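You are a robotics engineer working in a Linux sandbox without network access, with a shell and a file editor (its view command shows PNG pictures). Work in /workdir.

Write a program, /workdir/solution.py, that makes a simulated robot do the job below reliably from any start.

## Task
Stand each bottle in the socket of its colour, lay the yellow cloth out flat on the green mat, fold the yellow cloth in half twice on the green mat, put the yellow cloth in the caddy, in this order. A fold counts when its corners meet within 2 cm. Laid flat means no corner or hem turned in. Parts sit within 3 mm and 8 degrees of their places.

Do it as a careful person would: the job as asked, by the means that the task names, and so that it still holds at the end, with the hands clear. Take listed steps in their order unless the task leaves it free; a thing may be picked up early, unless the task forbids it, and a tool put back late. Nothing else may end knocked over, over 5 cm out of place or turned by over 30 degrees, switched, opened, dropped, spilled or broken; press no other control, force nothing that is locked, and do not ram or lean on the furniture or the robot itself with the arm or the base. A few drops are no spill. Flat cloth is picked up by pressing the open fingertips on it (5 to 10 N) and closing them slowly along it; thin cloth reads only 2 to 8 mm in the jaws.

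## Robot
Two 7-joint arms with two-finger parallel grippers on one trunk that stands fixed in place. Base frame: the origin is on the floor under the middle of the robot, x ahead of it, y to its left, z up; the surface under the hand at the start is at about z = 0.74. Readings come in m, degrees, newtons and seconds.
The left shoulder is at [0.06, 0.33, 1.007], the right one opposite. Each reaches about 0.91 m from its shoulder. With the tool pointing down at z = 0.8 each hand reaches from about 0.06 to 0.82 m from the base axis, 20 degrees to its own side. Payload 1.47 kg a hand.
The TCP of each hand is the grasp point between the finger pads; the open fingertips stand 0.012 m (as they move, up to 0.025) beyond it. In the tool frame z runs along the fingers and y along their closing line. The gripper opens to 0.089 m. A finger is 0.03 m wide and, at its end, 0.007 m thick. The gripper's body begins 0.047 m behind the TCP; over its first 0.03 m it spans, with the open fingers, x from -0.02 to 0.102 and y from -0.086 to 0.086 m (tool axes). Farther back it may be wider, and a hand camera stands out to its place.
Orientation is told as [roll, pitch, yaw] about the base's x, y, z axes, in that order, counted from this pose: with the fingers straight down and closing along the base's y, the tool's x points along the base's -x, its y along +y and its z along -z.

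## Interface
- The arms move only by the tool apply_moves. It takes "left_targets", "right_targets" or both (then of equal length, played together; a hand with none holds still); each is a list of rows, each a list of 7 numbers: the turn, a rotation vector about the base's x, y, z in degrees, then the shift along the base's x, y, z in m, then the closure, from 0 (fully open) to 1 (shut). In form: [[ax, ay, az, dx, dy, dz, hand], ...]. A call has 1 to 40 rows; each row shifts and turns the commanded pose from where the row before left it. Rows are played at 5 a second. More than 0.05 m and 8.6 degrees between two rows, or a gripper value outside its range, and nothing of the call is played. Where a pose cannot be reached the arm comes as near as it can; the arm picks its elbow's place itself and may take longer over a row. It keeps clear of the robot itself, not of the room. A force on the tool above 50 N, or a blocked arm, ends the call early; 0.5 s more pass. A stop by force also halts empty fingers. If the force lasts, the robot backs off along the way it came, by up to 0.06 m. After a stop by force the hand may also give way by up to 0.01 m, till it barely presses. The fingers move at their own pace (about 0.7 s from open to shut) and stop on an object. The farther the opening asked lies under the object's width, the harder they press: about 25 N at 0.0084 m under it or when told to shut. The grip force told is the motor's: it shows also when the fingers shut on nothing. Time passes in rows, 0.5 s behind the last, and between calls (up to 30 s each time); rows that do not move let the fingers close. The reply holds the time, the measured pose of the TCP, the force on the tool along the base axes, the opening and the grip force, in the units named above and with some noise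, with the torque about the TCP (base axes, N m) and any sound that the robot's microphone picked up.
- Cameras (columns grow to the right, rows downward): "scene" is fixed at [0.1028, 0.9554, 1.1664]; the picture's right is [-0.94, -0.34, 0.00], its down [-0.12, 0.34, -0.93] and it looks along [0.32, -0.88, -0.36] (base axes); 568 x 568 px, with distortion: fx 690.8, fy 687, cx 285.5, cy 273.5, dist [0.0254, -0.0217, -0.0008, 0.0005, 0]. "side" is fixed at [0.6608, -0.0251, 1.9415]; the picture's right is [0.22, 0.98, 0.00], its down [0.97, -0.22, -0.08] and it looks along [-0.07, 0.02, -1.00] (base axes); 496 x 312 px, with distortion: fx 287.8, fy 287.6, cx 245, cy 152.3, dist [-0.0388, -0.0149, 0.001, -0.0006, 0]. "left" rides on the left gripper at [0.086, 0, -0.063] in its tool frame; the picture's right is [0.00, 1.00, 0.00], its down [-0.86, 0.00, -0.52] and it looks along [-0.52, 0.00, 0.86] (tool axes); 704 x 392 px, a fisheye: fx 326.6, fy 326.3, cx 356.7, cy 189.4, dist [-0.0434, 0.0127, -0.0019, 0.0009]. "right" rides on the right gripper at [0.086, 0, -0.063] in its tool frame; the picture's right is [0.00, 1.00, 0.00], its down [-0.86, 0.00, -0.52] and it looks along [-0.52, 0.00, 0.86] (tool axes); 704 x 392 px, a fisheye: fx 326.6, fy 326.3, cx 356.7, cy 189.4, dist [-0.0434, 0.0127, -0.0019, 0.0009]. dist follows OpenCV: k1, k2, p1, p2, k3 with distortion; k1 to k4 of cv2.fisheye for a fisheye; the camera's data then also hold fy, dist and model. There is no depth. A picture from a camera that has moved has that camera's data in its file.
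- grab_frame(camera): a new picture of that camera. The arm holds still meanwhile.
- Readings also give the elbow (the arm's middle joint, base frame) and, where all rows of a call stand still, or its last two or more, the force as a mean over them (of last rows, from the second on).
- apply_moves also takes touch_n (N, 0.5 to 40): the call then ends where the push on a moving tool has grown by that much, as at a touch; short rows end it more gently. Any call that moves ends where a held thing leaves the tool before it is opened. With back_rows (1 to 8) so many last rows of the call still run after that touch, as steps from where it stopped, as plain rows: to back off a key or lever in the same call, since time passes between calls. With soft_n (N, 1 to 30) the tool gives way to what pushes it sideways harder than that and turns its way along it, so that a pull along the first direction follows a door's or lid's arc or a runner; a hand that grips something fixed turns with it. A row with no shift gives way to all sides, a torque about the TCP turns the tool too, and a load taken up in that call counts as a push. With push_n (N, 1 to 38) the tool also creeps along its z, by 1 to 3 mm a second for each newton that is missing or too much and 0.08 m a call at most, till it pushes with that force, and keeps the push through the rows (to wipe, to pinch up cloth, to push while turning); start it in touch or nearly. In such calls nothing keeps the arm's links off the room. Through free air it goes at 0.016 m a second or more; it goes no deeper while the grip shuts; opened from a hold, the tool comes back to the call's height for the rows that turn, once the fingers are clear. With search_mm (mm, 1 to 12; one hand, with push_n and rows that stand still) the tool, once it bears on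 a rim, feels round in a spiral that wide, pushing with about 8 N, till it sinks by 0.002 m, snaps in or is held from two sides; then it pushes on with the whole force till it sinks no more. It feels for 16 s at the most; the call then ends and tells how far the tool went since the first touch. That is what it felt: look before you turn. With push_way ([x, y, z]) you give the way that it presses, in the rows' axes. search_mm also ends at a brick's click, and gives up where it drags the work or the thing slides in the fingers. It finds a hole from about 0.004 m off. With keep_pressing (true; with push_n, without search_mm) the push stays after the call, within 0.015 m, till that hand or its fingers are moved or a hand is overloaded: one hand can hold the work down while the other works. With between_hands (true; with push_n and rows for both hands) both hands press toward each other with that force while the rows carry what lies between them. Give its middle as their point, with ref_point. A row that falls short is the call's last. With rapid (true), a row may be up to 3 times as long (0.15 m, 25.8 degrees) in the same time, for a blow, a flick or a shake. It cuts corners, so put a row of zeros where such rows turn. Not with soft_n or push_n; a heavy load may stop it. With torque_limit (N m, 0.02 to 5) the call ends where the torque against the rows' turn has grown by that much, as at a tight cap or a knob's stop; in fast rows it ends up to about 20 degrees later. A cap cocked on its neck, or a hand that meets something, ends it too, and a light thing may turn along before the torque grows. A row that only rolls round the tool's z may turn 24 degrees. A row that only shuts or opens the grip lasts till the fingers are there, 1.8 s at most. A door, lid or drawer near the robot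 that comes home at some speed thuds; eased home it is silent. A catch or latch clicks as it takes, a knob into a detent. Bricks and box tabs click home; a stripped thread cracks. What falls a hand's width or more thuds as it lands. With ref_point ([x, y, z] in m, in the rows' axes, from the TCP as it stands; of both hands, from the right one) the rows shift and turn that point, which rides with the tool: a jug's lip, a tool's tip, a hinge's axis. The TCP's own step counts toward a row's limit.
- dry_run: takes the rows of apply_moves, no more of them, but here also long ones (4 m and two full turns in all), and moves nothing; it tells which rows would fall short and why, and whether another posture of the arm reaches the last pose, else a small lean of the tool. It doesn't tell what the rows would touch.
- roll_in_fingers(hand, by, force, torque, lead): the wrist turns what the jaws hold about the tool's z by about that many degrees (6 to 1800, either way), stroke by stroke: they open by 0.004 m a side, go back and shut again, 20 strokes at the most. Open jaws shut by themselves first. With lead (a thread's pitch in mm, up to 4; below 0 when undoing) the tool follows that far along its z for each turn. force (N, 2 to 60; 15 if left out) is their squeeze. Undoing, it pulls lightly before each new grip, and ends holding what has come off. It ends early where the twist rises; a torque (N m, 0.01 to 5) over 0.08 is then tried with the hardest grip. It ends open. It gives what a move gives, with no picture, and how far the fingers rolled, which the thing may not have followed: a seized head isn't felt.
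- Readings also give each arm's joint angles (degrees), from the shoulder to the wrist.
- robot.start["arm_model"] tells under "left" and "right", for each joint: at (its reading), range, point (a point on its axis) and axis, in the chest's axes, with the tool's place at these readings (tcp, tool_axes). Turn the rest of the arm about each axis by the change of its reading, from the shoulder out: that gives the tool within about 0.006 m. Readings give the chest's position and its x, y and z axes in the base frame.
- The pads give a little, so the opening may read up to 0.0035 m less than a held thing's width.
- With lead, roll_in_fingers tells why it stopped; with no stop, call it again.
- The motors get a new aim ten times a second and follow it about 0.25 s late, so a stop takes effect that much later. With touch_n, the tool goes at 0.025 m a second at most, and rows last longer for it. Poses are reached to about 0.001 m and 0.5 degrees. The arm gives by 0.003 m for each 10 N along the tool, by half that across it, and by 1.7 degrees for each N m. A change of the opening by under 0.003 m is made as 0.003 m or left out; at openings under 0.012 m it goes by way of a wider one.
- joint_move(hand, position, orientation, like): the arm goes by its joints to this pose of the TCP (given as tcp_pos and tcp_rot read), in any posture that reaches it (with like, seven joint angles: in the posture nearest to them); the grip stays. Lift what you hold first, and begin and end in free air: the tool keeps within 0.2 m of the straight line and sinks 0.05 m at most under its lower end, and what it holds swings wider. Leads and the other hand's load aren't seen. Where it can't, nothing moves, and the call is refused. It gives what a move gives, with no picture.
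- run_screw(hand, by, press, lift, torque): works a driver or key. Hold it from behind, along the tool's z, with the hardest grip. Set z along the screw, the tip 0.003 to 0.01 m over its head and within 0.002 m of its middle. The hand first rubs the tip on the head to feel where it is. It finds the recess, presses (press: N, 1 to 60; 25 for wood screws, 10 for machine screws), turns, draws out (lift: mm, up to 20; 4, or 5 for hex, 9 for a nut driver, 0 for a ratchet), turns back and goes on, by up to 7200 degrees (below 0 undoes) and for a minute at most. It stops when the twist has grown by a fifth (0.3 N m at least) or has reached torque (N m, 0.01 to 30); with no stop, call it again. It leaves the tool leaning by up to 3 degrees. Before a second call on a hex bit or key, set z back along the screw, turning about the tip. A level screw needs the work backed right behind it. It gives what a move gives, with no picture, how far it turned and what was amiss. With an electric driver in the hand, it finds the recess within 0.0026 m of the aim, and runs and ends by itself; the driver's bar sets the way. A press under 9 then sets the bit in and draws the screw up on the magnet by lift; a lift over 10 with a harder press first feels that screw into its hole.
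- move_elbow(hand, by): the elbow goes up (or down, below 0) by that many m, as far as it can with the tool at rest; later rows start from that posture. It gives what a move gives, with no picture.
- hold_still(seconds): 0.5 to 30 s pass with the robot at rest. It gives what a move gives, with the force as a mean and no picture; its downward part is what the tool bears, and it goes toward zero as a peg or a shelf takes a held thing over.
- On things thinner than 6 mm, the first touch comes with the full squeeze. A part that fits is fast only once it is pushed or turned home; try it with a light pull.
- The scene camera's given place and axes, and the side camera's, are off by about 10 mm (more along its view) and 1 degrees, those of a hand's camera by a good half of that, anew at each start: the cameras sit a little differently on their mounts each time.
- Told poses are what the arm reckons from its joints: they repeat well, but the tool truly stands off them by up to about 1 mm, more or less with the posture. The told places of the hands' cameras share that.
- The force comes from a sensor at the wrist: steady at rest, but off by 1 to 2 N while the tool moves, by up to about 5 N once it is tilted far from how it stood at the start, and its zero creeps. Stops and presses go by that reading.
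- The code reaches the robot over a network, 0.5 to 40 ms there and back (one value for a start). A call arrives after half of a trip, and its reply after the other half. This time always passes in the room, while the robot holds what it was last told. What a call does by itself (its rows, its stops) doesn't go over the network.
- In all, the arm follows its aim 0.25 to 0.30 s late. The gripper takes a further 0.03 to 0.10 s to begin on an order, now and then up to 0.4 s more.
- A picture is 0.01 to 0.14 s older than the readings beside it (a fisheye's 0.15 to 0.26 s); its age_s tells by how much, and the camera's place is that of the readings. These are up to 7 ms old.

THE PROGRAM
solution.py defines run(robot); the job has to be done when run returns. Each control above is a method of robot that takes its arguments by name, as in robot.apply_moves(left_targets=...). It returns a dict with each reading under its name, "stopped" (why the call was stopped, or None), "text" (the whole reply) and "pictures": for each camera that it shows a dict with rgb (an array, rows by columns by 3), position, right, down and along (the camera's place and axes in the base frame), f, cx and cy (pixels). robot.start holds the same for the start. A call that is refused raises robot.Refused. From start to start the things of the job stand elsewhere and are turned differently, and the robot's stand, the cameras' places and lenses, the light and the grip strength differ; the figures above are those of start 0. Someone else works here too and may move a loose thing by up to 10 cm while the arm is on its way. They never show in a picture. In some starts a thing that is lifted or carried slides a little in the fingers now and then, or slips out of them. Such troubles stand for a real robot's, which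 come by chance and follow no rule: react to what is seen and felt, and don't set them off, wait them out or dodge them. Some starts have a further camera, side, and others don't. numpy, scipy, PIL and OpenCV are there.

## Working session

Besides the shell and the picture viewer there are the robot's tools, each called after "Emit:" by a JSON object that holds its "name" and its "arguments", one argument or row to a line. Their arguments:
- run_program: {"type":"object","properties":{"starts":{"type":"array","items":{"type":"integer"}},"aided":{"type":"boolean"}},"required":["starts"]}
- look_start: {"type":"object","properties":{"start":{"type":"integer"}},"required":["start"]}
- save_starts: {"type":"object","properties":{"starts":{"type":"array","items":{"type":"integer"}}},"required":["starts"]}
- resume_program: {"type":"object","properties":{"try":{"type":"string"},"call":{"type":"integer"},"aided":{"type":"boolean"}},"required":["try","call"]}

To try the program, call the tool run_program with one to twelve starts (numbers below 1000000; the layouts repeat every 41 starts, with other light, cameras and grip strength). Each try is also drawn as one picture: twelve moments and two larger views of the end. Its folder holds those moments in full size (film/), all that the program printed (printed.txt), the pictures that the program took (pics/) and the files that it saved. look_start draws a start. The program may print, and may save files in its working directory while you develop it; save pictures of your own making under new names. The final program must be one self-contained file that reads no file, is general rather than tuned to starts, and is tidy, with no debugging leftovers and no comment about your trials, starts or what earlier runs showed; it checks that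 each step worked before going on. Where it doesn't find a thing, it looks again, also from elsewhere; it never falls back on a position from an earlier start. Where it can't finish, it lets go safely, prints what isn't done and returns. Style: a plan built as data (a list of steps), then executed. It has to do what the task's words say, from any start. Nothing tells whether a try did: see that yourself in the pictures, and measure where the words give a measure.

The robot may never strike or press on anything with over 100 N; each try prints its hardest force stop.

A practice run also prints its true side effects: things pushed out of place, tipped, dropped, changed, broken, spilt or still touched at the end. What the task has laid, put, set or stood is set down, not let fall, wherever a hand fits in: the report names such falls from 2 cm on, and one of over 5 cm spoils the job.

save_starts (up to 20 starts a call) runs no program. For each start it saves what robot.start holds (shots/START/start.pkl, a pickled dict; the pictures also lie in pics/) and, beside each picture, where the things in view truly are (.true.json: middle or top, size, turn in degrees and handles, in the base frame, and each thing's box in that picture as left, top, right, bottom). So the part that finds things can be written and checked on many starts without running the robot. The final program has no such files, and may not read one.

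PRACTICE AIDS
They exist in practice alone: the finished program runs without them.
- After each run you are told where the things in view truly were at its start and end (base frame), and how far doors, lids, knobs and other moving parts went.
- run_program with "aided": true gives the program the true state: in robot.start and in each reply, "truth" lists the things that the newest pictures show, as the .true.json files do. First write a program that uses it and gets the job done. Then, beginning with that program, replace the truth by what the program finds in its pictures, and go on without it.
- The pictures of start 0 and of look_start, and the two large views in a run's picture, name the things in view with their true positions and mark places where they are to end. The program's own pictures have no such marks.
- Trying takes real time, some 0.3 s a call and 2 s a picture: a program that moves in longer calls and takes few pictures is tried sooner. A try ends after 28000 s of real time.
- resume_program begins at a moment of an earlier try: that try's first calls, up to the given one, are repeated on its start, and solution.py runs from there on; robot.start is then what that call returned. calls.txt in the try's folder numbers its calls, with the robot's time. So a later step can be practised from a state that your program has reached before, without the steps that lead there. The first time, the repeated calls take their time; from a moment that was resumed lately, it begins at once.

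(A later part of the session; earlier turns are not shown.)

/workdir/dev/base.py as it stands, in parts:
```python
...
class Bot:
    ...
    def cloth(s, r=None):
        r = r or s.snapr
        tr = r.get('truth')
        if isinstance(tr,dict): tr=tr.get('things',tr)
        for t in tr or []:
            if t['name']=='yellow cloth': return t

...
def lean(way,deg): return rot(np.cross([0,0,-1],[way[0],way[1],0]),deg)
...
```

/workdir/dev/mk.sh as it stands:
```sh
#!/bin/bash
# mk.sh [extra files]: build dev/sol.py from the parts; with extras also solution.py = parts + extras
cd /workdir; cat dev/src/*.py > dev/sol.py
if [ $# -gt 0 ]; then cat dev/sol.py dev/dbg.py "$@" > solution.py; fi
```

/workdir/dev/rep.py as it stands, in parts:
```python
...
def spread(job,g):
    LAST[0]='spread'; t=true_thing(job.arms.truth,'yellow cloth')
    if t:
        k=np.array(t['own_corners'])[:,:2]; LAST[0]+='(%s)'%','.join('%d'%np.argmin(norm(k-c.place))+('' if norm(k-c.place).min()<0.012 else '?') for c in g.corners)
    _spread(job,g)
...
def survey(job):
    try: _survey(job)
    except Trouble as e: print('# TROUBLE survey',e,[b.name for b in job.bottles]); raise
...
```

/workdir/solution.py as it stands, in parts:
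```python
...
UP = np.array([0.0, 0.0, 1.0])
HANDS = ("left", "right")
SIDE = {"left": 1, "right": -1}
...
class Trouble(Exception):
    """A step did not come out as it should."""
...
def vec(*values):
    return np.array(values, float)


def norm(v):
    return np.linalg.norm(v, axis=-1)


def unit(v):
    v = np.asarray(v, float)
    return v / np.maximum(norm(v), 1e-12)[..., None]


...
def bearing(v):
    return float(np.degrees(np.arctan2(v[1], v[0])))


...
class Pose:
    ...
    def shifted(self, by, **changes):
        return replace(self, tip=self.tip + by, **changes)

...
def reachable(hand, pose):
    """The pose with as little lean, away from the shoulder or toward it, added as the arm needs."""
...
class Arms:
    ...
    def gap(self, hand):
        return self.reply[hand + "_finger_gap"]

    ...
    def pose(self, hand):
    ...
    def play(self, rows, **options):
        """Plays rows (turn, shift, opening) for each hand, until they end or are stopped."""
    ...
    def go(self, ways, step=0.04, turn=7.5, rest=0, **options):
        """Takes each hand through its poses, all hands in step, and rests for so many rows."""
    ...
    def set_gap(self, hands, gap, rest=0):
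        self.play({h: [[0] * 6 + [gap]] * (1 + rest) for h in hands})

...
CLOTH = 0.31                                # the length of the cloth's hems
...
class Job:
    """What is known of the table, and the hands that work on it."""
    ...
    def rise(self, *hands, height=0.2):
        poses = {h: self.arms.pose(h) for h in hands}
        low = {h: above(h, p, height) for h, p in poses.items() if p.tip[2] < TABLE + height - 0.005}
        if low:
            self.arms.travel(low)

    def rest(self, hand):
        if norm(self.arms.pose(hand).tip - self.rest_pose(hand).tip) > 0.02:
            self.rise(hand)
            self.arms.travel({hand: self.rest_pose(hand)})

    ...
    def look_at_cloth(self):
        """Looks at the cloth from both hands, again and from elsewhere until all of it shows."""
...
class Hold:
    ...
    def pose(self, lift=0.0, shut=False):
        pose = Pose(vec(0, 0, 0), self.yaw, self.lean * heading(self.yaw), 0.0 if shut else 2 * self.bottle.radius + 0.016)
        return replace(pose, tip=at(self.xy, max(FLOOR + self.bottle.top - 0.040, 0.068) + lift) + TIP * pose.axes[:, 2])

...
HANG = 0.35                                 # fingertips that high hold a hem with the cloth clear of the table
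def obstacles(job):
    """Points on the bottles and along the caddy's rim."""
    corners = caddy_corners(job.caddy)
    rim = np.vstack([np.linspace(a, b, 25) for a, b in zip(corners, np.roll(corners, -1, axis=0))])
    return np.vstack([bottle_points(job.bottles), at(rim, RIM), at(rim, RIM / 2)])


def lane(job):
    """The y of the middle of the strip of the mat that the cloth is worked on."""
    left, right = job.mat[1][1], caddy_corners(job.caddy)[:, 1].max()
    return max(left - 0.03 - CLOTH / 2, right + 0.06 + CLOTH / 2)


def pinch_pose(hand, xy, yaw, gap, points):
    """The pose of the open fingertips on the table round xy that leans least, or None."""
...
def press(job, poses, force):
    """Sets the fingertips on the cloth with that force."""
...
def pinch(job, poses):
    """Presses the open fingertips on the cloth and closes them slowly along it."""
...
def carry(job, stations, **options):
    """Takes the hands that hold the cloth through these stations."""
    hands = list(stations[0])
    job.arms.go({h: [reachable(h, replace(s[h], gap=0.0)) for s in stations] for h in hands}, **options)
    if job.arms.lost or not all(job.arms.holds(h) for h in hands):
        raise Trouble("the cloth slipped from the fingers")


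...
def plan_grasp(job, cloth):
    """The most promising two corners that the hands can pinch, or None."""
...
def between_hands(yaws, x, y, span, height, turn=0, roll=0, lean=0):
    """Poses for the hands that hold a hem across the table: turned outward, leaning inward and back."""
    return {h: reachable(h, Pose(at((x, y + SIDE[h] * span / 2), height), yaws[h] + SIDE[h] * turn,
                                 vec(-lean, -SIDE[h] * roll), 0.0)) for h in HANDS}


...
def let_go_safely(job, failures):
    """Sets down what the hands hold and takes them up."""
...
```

View /workdir/dev/m1.png

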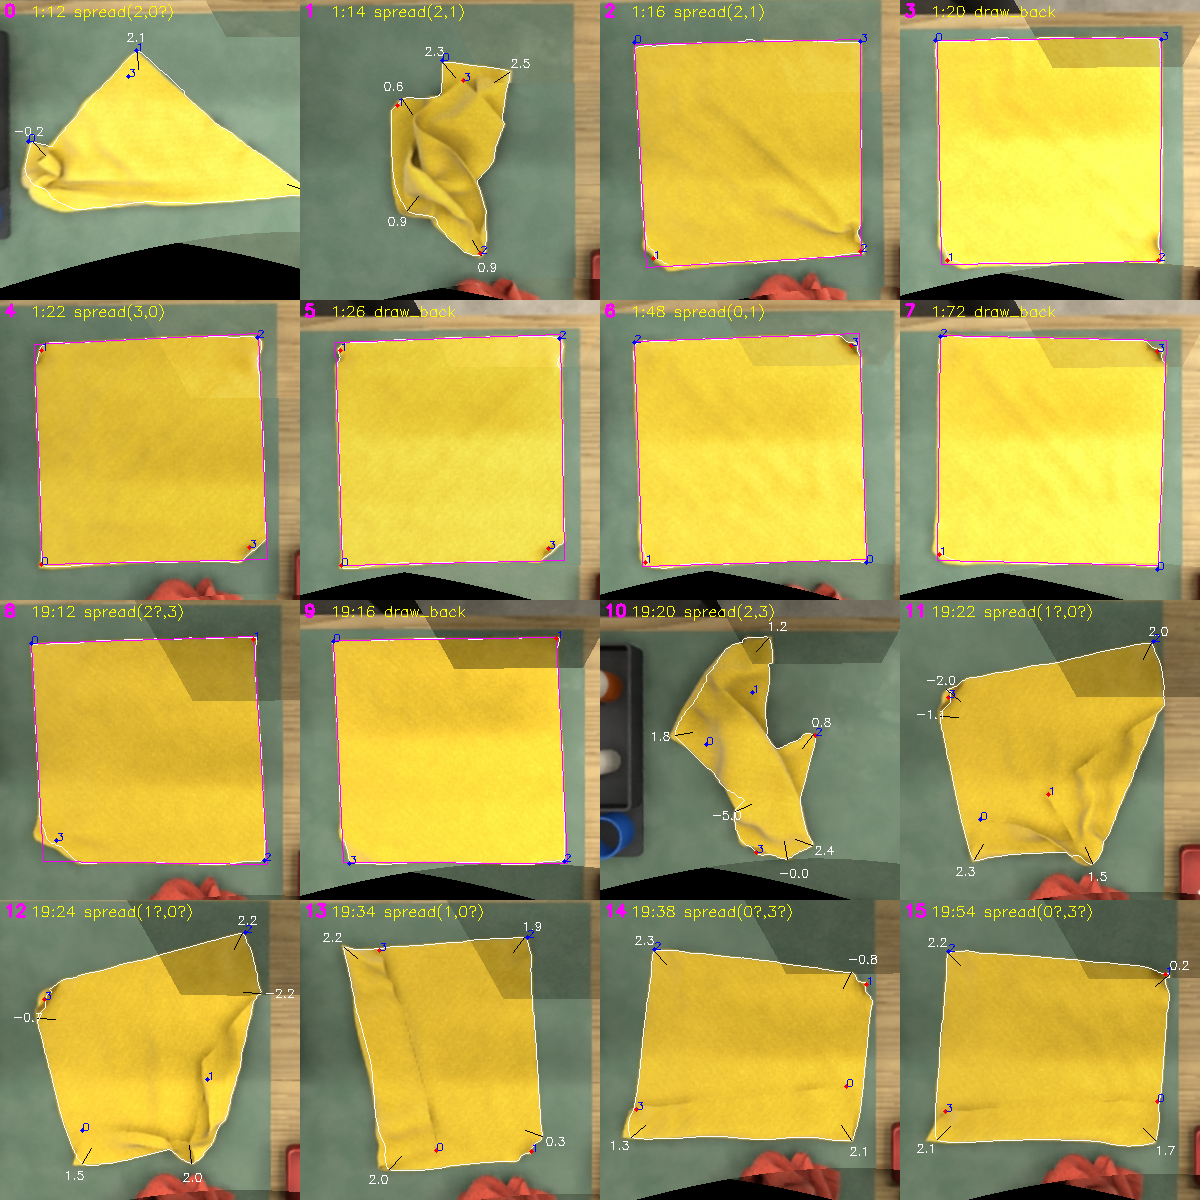

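```bash
cd /workdir; ls runs | tr '\n' ' ' | fold -w 200 | tail -8; for r in runs/03[5-9]_*; do if grep -q "^# look" $r/log.txt 2>/dev/null; then echo $r; grep "^#" $r/log.txt | cut -c1-130; fi; done | head -150
```

```text
004_start1 005_start1 006_start1 007_start1 008_start1 009_start1 010_start1 011_start1 012_start1 013_start1 014_start1 015_start1 016_start1 017_start1 018_start1 019_start1 020_start1 021_start1 02
2_start1 023_start1 024_start1 025_start1 026_start1 027_start1 028_start1 029_start1 030_start1 031_start1 031_start12 031_start18 031_start19 031_start20 031_start8 032_start19 032_start20 032_start
44 032_start6 032_start8 033_start0 033_start1 033_start12 033_start17 033_start20 033_start3 033_start34 033_start8 034_start0 035_start1 035_start19 035_start2 035_start3 035_start34 035_start9 036_
start1 036_start19 036_start2 036_start3 036_start34 036_start9 037_start1 037_start19 037_start2 037_start3 037_start34 037_start9 038_start101 038_start102 038_start103 038_start104 038_start105 038
_start106 038_start107 038_start108 038_start109 038_start110 038_start111 038_start112 039_start101 039_start105 039_start107 039_start109 039_start110 040_start1 040_start19 040_start2 040_start3 04
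0_start34 040_start9 041_start1 041_start19 runs/036_start1
# look 10 area 0.29 0.3
# grasp [(3, 0.004), (2, 0.001)] [(57, 0), (-103, 28)] {'left': 270.0, 'right': -90.0} 2.8 cpu 0.0
# span 0.25 0.0029 0.0024 [0.0, -1.0, -0.5] [-0.6, 1.5, 0.0]
# look 14 area 1.01 0.98
# real 172
runs/036_start19
# look 10 area 0.31 0.31
# grasp [(2, 0.02), (3, 0.002)] [(232, 0), (-122, 16)] {'left': 90.0, 'right': -90.0} 1.4 cpu 0.0
# span 0.218 0.0021 0.0021 [0.2, -0.7, -0.7] [0.0, 0.3, -0.2]
# look 14 area 1.01 0.98
# real 157
runs/036_start2
# look 10 area 0.28 0.27
# grasp [(2, 0.015), (0, 0.009)] [(55, 0), (28, 16)] {'left': 90.0, 'right': -90.0} 0.5 cpu 0.0
# span 0.367 0.0024 0.0024 [0.2, -2.0, -0.1] [-0.5, 2.8, -0.8]
# look 12 area 0.49 0.49
# grasp [(1, 0.002), (0, 0.005)] [(79, 0), (8, 0)] {'left': 90.0, 'right': -90.0} 5.0 cpu 0.0
# span 0.268 0.0024 0.002 [0.1, -1.3, -0.1] [-0.7, 2.6, -0.6]
# look 14 area 1.01 0.98
# real 245
runs/036_start3
# look 10 area 0.30 0.3
# grasp [(2, 0.005), (3, 0.001)] [(259, 0), (-134, 28)] {'left': 90.0, 'right': -90.0} 5.2 cpu 0.0
# trouble stopped in row 2 (right hand): the arm was blocked (forearm on something outside); the commanded pose is now the measure
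# look 12 area 0.31 0.31
# grasp [(2, 0.002), (3, 0.003)] [(256, 0), (-131, 32)] {'left': 90.0, 'right': -90.0} 4.0 cpu 0.0
# span 0.243 0.002 0.0024 [0.1, -0.9, 0.1] [0.2, 1.5, -0.3]
# look 16 area 1.02 0.98
# real 187
runs/036_start34
# look 10 area 0.24 0.25
# grasp [(2, 0.006), (3, 0.001)] [(240, 0), (-145, 32)] {'left': 90.0, 'right': -90.0} 1.9 cpu 0.1
# span 0.262 0.0019 0.0017 [-0.1, -1.8, -0.1] [0.0, 0.9, 0.1]
# look 14 area 1.01 0.97
# real 154
runs/036_start9
# look 10 area 0.18 0.19
# grasp [(3, 0.061), (0, 0.004)] [(263, 0), (-168, 4)] {'left': 270.0, 'right': -90.0} 1.0 cpu 0.0
# span 0.272 0.0041 0.0029 [-1.3, -1.1, 1.5] [-0.4, 1.5, -0.3]
# look 12 area 0.91 0.88
# grasp [(3, 0.003), (0, 0.006)] [(125, 0), (-145, 16)] {'left': 90.0, 'right': -90.0} 6.5 cpu 0.1
# span 0.243 0.0032 0.0023 [-1.4, -2.7, 1.5] [0.0, 3.2, -0.7]
# look 16 area 1.01 0.97
# real 251
runs/037_start1
# look 12 start area 0.29 0.3 z [1. 1. 1. 1.] d [ 85. 146. 161. 174. 228. 282.] box [ 33. 143. 302. 338.] flaws [52, 46, 25] t 45
# grasp [(2, 0.003), (3, 0.003)] [(259, 0), (-124, 36)] 90.0 4.8
# span 0.253 0.002 0.0024 [0.1, -1.3, -0.4] [-0.4, 1.9, 0.4]
# look 16 spread area 1.01 0.98 z [3. 1. 1. 1.] d [287. 308. 310. 311. 424. 436.] box [310. 310. 311. 316.] flaws [13, 10, 4] t 92
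# look 18 wiped area 1.02 0.98 z [3. 1. 1. 3.] d [301. 308. 311. 315. 430. 443.] box [310. 311. 311. 315.] flaws [7, 4, 4] t 119
# look 20 wiped area 1.02 0.99 z [3. 1. 1. 2.] d [305. 308. 311. 317. 434. 443.] box [309. 312. 314. 314.] flaws [6, 4, 4] t 137
# fold1 gaps 0.0024 0.0044
# look 22 fold1 area 0.53 0.52 z [10.  6.  5.  1.] d [  4.  11. 306. 310. 312. 316.] box [158. 159. 313. 320.] flaws [6, 4, 3] t 1
# fold2 gap 0.004
# look 24 fold2 area 0.27 0.25 z [13.  2.  1.  7.] d [ 7. 15. 15. 15. 16. 19.] box [152. 158. 161. 166.] flaws [7, 6, 5] t 201
# real 400
runs/037_start19
# look 14 start area 0.31 0.31 z [3. 1. 1. 1.] d [110. 137. 153. 191. 215. 280.] box [ 83. 133. 268. 318.] flaws [33, 29, 27] t 46
# grasp [(2, 0.014), (3, 0.003)] [(258, 0), (-122, 16)] 90.0 5.2
# span 0.249 0.0101 0.0021 [0.2, -1.6, -0.8] [-0.3, 0.9, -0.4]
# look 18 spread area 1.02 0.98 z [3. 7. 1. 2.] d [299. 306. 312. 314. 426. 444.] box [310. 312. 312. 315.] flaws [10, 6, 3] t 84
# look 20 wiped area 1.03 0.99 z [3. 7. 1. 2.] d [309. 311. 314. 314. 435. 448.] box [310. 313. 314. 315.] flaws [5, 5, 4] t 112
# fold1 gaps 0.0032 0.004
runs/037_start2
# look 10 start area 0.27 0.27 z [2. 6. 1. 9.] d [ 28. 119. 121. 185. 211. 264.] box [135. 144. 164. 288.] flaws [32, 31, 29] t 46
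# grasp [(2, 0.005), (0, 0.011)] [(77, 0), (27, 16)] 90.0 2.0
# span 0.356 0.0016 0.002 [0.1, -2.0, 0.1] [-0.6, 2.8, -0.7]
# look 16 spread area 0.56 0.56 z [ 1.  1. 12.  1.] d [ 77. 194. 241. 246. 299. 344.] box [ 317.  343.  964. 1381.] flaws [989, 67
# grasp [(1, 0.002), (0, 0.052)] [(93, 0), (24, 0)] 90.0 3.0
# span 0.265 0.002 0.0028 [0.1, -0.6, 0.0] [-0.7, 1.7, -0.8]
# look 22 spread area 1.01 0.97 z [22.  9.  1.  1.] d [294. 298. 306. 308. 421. 432.] box [309. 310. 310. 315.] flaws [10, 9, 8] t
# look 30 wiped area 1.02 0.98 z [15. 10.  1.  1.] d [304. 305. 308. 308. 430. 437.] box [306. 311. 312. 315.] flaws [8, 6, 5] t 1
# look 32 wiped area 1.01 0.98 z [15. 10.  1.  1.] d [304. 305. 308. 308. 430. 437.] box [306. 310. 311. 315.] flaws [10, 6, 5] t 
# look 40 wiped area 1.02 0.98 z [15. 10.  1.  1.] d [304. 306. 308. 308. 430. 438.] box [307. 311. 312. 315.] flaws [8, 6, 5] t 2
# fold1 gaps 0.0024 0.0044
# look 44 fold1 area 0.55 0.54 z [1. 1. 2. 2.] d [ 22.  44. 290. 310. 311. 330.] box [150. 173. 321. 324.] flaws [13, 8, 6] t 258
# fold2 gap 0.0112
# look 46 fold2 area 0.25 0.25 z [1. 1. 1. 1.] d [ 22.  79.  98. 159. 177. 218.] box [136. 169. 176. 188.] flaws [44, 25, 20] t 28
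# real 568
runs/037_start3
# look 10 start area 0.30 0.3 z [3. 1. 1. 6.] d [ 53. 119. 129. 188. 232. 278.] box [140. 162. 176. 302.] flaws [42, 31, 28] t 43
# grasp [(2, 0.003), (3, 0.003)] [(257, 0), (-131, 32)] 90.0 5.2
# trouble the cloth slipped from the fingers
# look 14 spread area 0.27 0.28 z [1. 1. 6. 1.] d [ 59. 113. 123. 151. 178. 272.] box [146. 183. 219. 223.] flaws [48, 27, 23] t 6
# grasp [(2, 0.002), (0, 0.047)] [(49, 0), (-1, 0)] 90.0 1.7
# span 0.376 0.0024 0.0036 [-0.1, -1.5, -0.3] [0.1, 1.6, -0.4]
# look 22 spread area 0.44 0.44 z [ 1.  1.  1. 17.] d [ 79. 219. 230. 264. 305. 430.] box [107. 211. 284. 467.] flaws [46, 38, 35]
# grasp [(1, 0.002), (0, 0.004)] [(77, 0), (-5, 0)] 90.0 3.5
# trouble the cloth slipped from the fingers
# look 30 spread area 0.51 0.51 z [10.  1.  1. 10.] d [ 95. 204. 226. 263. 298. 422.] box [ 83. 264. 300. 422.] flaws [38, 36, 15]
# grasp [(2, 0.051), (0, 0.064)] [(107, 0), (-130, 0)] 90.0 2.4
# span 0.339 0.0032 0.0024 [0.3, -1.3, 0.1] [0.1, 1.6, -0.6]
# look 38 spread area 0.48 0.47 z [ 4.  1.  1. 15.] d [ 95. 194. 195. 255. 289. 416.] box [ 89. 243. 308. 409.] flaws [48, 45, 27]
# real 412
runs/037_start34
# look 10 start area 0.25 0.25 z [1. 1. 5. 8.] d [ 43. 121. 126. 178. 216. 281.] box [129. 131. 157. 297.] flaws [43, 42, 25] t 41
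# grasp [(2, 0.004), (3, 0.001)] [(248, 0), (-147, 32)] 90.0 3.2
# span 0.256 0.0019 0.0024 [-0.1, -1.5, -0.3] [0.4, 0.6, 0.2]
# look 16 spread area 1.00 0.96 z [1. 1. 1. 1.] d [279. 294. 308. 314. 409. 435.] box [300. 312. 312. 319.] flaws [18, 18, 5] t 84
# look 20 wiped area 1.03 0.99 z [1. 1. 1. 1.] d [296. 304. 309. 313. 423. 442.] box [311. 312. 314. 318.] flaws [16, 11, 4] t 113
# look 24 wiped area 0.95 0.91 z [1. 1. 1. 1.] d [268. 279. 286. 290. 393. 402.] box [281. 297. 306. 328.] flaws [31, 12, 5] t 141
# look 28 wiped area 0.89 0.86 z [1. 1. 1. 1.] d [222. 278. 299. 306. 359. 417.] box [255. 290. 326. 334.] flaws [35, 26, 20] t 16
runs/037_start9
# look 10 start area 0.18 0.19 z [ 8.  1.  5. 29.] d [ 58. 117. 127. 148. 161. 264.] box [159. 177. 194. 413.] flaws [143, 35, 32]
# grasp [(3, 0.06), (0, 0.004)] [(263, 0), (-169, 4)] 270.0 1.6
# span 0.233 0.0023 0.0032 [-1.3, -0.9, 1.5] [-0.2, 1.2, -0.7]
# look 12 spread area 0.87 0.84 z [ 1.  8.  1. 17.] d [233. 293. 294. 315. 380. 418.] box [277. 278. 284. 323.] flaws [30, 23, 9] 
# grasp [(2, 0.002), (1, 0.002)] [(53, 0), (-49, 0)] 90.0 6.2
# span 0.281 0.0023 0.0023 [-1.3, -1.7, 1.3] [-0.1, 2.2, -0.8]
# look 16 spread area 1.02 0.98 z [ 8.  5. 18.  3.] d [300. 302. 308. 310. 430. 433.] box [311. 312. 314. 316.] flaws [10, 7, 5] t
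# look 18 wiped area 1.03 0.99 z [ 8.  2. 13.  3.] d [305. 308. 309. 312. 434. 437.] box [312. 312. 314. 316.] flaws [5, 5, 5] t 1
# fold1 gaps 0.0023 0.0023
# look 20 fold1 area 0.52 0.5 z [7. 3. 1. 5.] d [  6.   8. 303. 308. 309. 314.] box [158. 158. 314. 316.] flaws [6, 5, 3] t 170
# fold2 gap 0.0041
# look 22 fold2 area 0.27 0.27 z [13. 13.  3.  1.] d [ 2.  9. 10. 12. 13. 15.] box [156. 162. 163. 164.] flaws [9, 5, 5] t 203
# real 465
```

```bash
cd /workdir; ls dev/src_v1; grep -n -A32 "^def wipe\|^def smooth" dev/src_v1/*.py | cut -d- -f2- | head -90; grep -n -B8 -A3 "TROUBLE" runs/041_start19/log.txt | cut -c1-260
```

```text
10_core.py
20_caddy.py
25_cloth.py
30_job.py
40_bottles.py
45_room.py
50_spread.py
60_fold.py
dev/src_v1/50_spread.py:129:def wipe(job, spot, outward):
130-    """Strokes the shut fingertips outward just over the cloth, to lay down what stands up at that spot."""
131-    hand, points = "left", obstacles(job)
132-    yaws = bearing(outward) + 90 + np.arange(-360, 721, 180)
133-    poses = [Pose(at(spot, 0.0035), yaw, gap=0.0) for yaw in yaws]
134-    pose = max((p for p in poses if yaw_fits(hand, p)),
135-               key=lambda p: min(clearance(p, points), 0.03) - 1e-5 * abs(p.yaw - job.arms.pose(hand).yaw))
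136-    start, end = (reachable(hand, pose.shifted(np.append(d * outward, 0))) for d in (-0.06, 0.012))
137-    job.arms.set_gap([hand], 0.0)
138-    job.arms.travel({hand: [above(hand, start, 0.07), start.shifted(0.012 * UP)]})
139-    job.arms.go({hand: [start, end]}, step=0.006)
140-    job.arms.go({hand: above(hand, end, 0.07)})
40-   . n5 t104.6 r1 l[0.34, 0.3011, 1.04] y180 l[22.0, 0.0] F[0.5, 0.2, 0.6] g12.4 b[0.43 1.2 ] p[0.43 1.2 ] r[0.3391, 0.0016, 1.0397] y-180 l[22.0, -0.0] F[0.2, -0.5, -0.2] g12.8 b[-0.39  1.31] p[-0.39  1.31] 
41-# look 16+ draw_back A1.03 box 311 312 314 317 f9 |0.98 z 3 11 1 1 d 301 311 427 447 t104
42-== flatten call? 104.6
43-   . n12 t108.8 r4 l[0.5518, 0.3573, 0.7544] y138 l[-0.0, -0.0] F[0.1, 0.0, -0.1] g44.7 b[0.39 1.27] p[0.37 1.27] r[0.5558, 0.0811, 0.7543] y-128 l[-0.0, -0.0] F[-0.1, -0.4, 0.2] g45.1 b[-0.29  1.13] p[-0.29  1.13] 
44-   . n3 t110.0 r2 l[0.5524, 0.3566, 0.7421] y138 l[0.0, -0.0] F[-0.1, -0.1, -0.2] g44.7 b[0.4  1.27] p[0.4  1.27] r[0.5553, 0.0812, 0.7424] y-128 l[-0.0, -0.0] F[-0.1, -0.2, 0.1] g45.1 b[-0.28  1.13] p[-0.28  1.13] 
45-   . n3 t111.1 r3 l[0.5532, 0.356, 0.7396] y138 l[0.0, -0.0] F[-2.4, 0.4, 9.6] g45.6 b[0.4  1.26] p[0.4  1.27] r[0.5561, 0.0831, 0.7393] y-128 l[-0.0, 0.0] F[-0.6, -0.6, 7.0] g46.0 b[-0.28  1.12] p[-0.28  1.13] 
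46-   . n9 t119.9 r26 l[0.5533, 0.3526, 0.741] y138 l[0.0, -0.0] F[-1.2, -4.0, 8.7] g6.1 b[0.4  1.26] p[0.4  1.26] r[0.5548, 0.0883, 0.7411] y-128 l[0.0, 1.0] F[-0.1, 4.7, 6.8] g3.2 b[-0.28  1.12] p[-0.28  1.12] 
47-   . n3 t121.2 r5 l[0.551, 0.3615, 0.8161] y138 l[-0.0, -0.0] F[-0.2, -0.3, -0.4] g0.0 b[0.38 1.29] p[0.38 1.29] r[0.5554, 0.0756, 0.8123] y-128 l[-0.0, -1.0] F[-0.5, -0.7, -0.1] g2.7 b[-0.29  1.15] p[-0.29  1.15]  stopped in row 3 (left hand): the held thi
48:# TROUBLE flatten the cloth slipped from the fingers t121
49-Trouble at 'lay the cloth out flat': the cloth slipped from the fingers
50-   . n2 t122.5 r3 l[0.551, 0.3616, 0.8161] y138 l[-0.0, -0.0] F[0.1, 0.0, -0.5] g19.9 b[0.38 1.29] p[0.38 1.29] 
51-   . n4 t123.9 r3 l[0.5516, 0.3618, 0.9399] y138 l[-0.0, -0.0] F[0.2, -0.1, -0.3] g19.9 b[0.35 1.31] p[0.35 1.31] 
```

```bash
cd /workdir; cat > dev/u8.py <<'E'
# un-pinch release and one-handed ironing
def bottles_stand(job): return len(job.bottles)==6
def spread0(job, grasp):
    arms, near, y = job.arms, job.mat[0][0], lane(job)
    pinch(job, grasp.poses)
    inward = 0.015 * unit(grasp.poses["right"].tip - grasp.poses["left"].tip)
    carry(job, [{h: arms.pose(h).shifted(SIDE[h] * inward + z * UP) for h in HANDS} for z in (0.02, 0.08)], step=0.03)
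    span = np.clip(norm(grasp.poses["left"].tip - grasp.poses["right"].tip) - 0.04, 0.19, 0.3)
    carry(job, [between_hands(grasp.yaws, 0.40, y, span, HANG, roll=28)])
    carry(job, [between_hands(grasp.yaws, 0.40, y, 0.44, HANG, roll=28)], step=0.003, touch_n=2)
    span = norm(arms.pose("left").tip - arms.pose("right").tip) - 0.008
    y += max(span - CLOTH, 0) / 3
    depth = CLOTH + 0.02 if span < CLOTH + 0.02 else 0.8 * CLOTH
    job.aim = vec(near + depth - CLOTH / 2, y)
    stations = [(-0.05, HANG - 0.03, 0, 28, 0), (-0.05, min(depth, CLOTH) - 0.10, 0, 28, 0), (0.07, 0.11, 20, 20, 5),
                (depth - 0.10, 0.05, 40, 10, 10)]
    ends = {h: pinch_pose(h, (near + depth - 0.01, y + SIDE[h] * span / 2), grasp.yaws[h] + 45 * SIDE[h], 0.05, obstacles(job)) for h in HANDS}
    print('# span %.3f'%span, [round(arms.gap(h)*1000,1) for h in HANDS], [e and e.lean.round().tolist() for e in ends.values()])
    if VAR==0 and None not in ends.values():
        carry(job, [between_hands(grasp.yaws, near + x, y, span, *rest) for x, *rest in stations]+[{h: p.shifted(0.015*UP) for h,p in ends.items()}], step=0.03)
        arms.go({h: p.shifted(0.003 * UP, gap=0.0) for h, p in ends.items()}, step=0.004, touch_n=3)
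        arms.play({h: [[0] * 7] * 3 for h in HANDS}, push_n=6, push_way=[0, 0, -1])
        arms.play({h: [[0] * 6 + [g] for g in np.arange(0.012, 0.053, 0.004)] for h in HANDS}, push_n=6, push_way=[0, 0, -1])
        arms.go({h: reachable(h, arms.pose(h).shifted(0.05*UP)) for h in HANDS}, step=0.02)
        return
    stations.append((depth - 0.01, 0.017, 45, 15, 15))
    carry(job, [between_hands(grasp.yaws, near + x, y, span, *rest) for x, *rest in stations], step=0.03)
    arms.set_gap(HANDS, 0.022, rest=1)
    arms.go({h: reachable(h, arms.pose(h).shifted(vec(0.012, 0.012 * SIDE[h], 0.06))) for h in HANDS}, step=0.02)
_spread=spread0
def iron(job, corner):
    arms, inward, points = job.arms, unit(job.cloth.middle - corner), obstacles(job)
    for flip in sorted((-270,-90,90,270,450), key=lambda f: abs(bearing(inward)+f-arms.pose('left').yaw)):
        end = pinch_pose('left', corner + 0.018 * inward, bearing(inward) + flip, 0.068, points)
        if end: break
    else: raise Trouble('no room to iron')
    job.rest('right')
    start = end.shifted(np.append(0.028 * inward, 0), gap=0.012)
    job.rise('left', height=0.08)
    press(job, {'left': start}, 6)
    arms.play({'left': [[0, 0, 0, *(-0.002 * inward), 0, g] for g in np.arange(0.016, 0.069, 0.004)]}, push_n=6, push_way=[0, 0, -1])
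    arms.go({'left': arms.pose('left').shifted(0.05*UP)}, step=0.02)
def corner_flaws(c):
    return [norm(c.outline-k).min() for k in c.box()]
def run(robot):
    job=Job(robot); survey(job); job.look_at_cloth()
    for k in range(3):
        try: spread(job, plan_grasp(job, job.cloth))
        except Trouble as e: print('# TROUBLE',e); let_go_safely(job,(Trouble,))
        job.look_at_cloth()
        if job.cloth.area>0.93*CLOTH**2: break
    else: return
    box=job.cloth.box()
    LAST[0]='iron'
    for k in box[np.argsort(box[:,0])[2:]]:
        try: iron(job,k)
        except Trouble as e: print('# TROUBLE',e)
    job.look_at_cloth()
    print('# real %.0f'%(_time.time()-_T0))
E
dev/mk.sh dev/rep.py dev/u8.py; python3 -m py_compile solution.py
```

```text
(no output)
```

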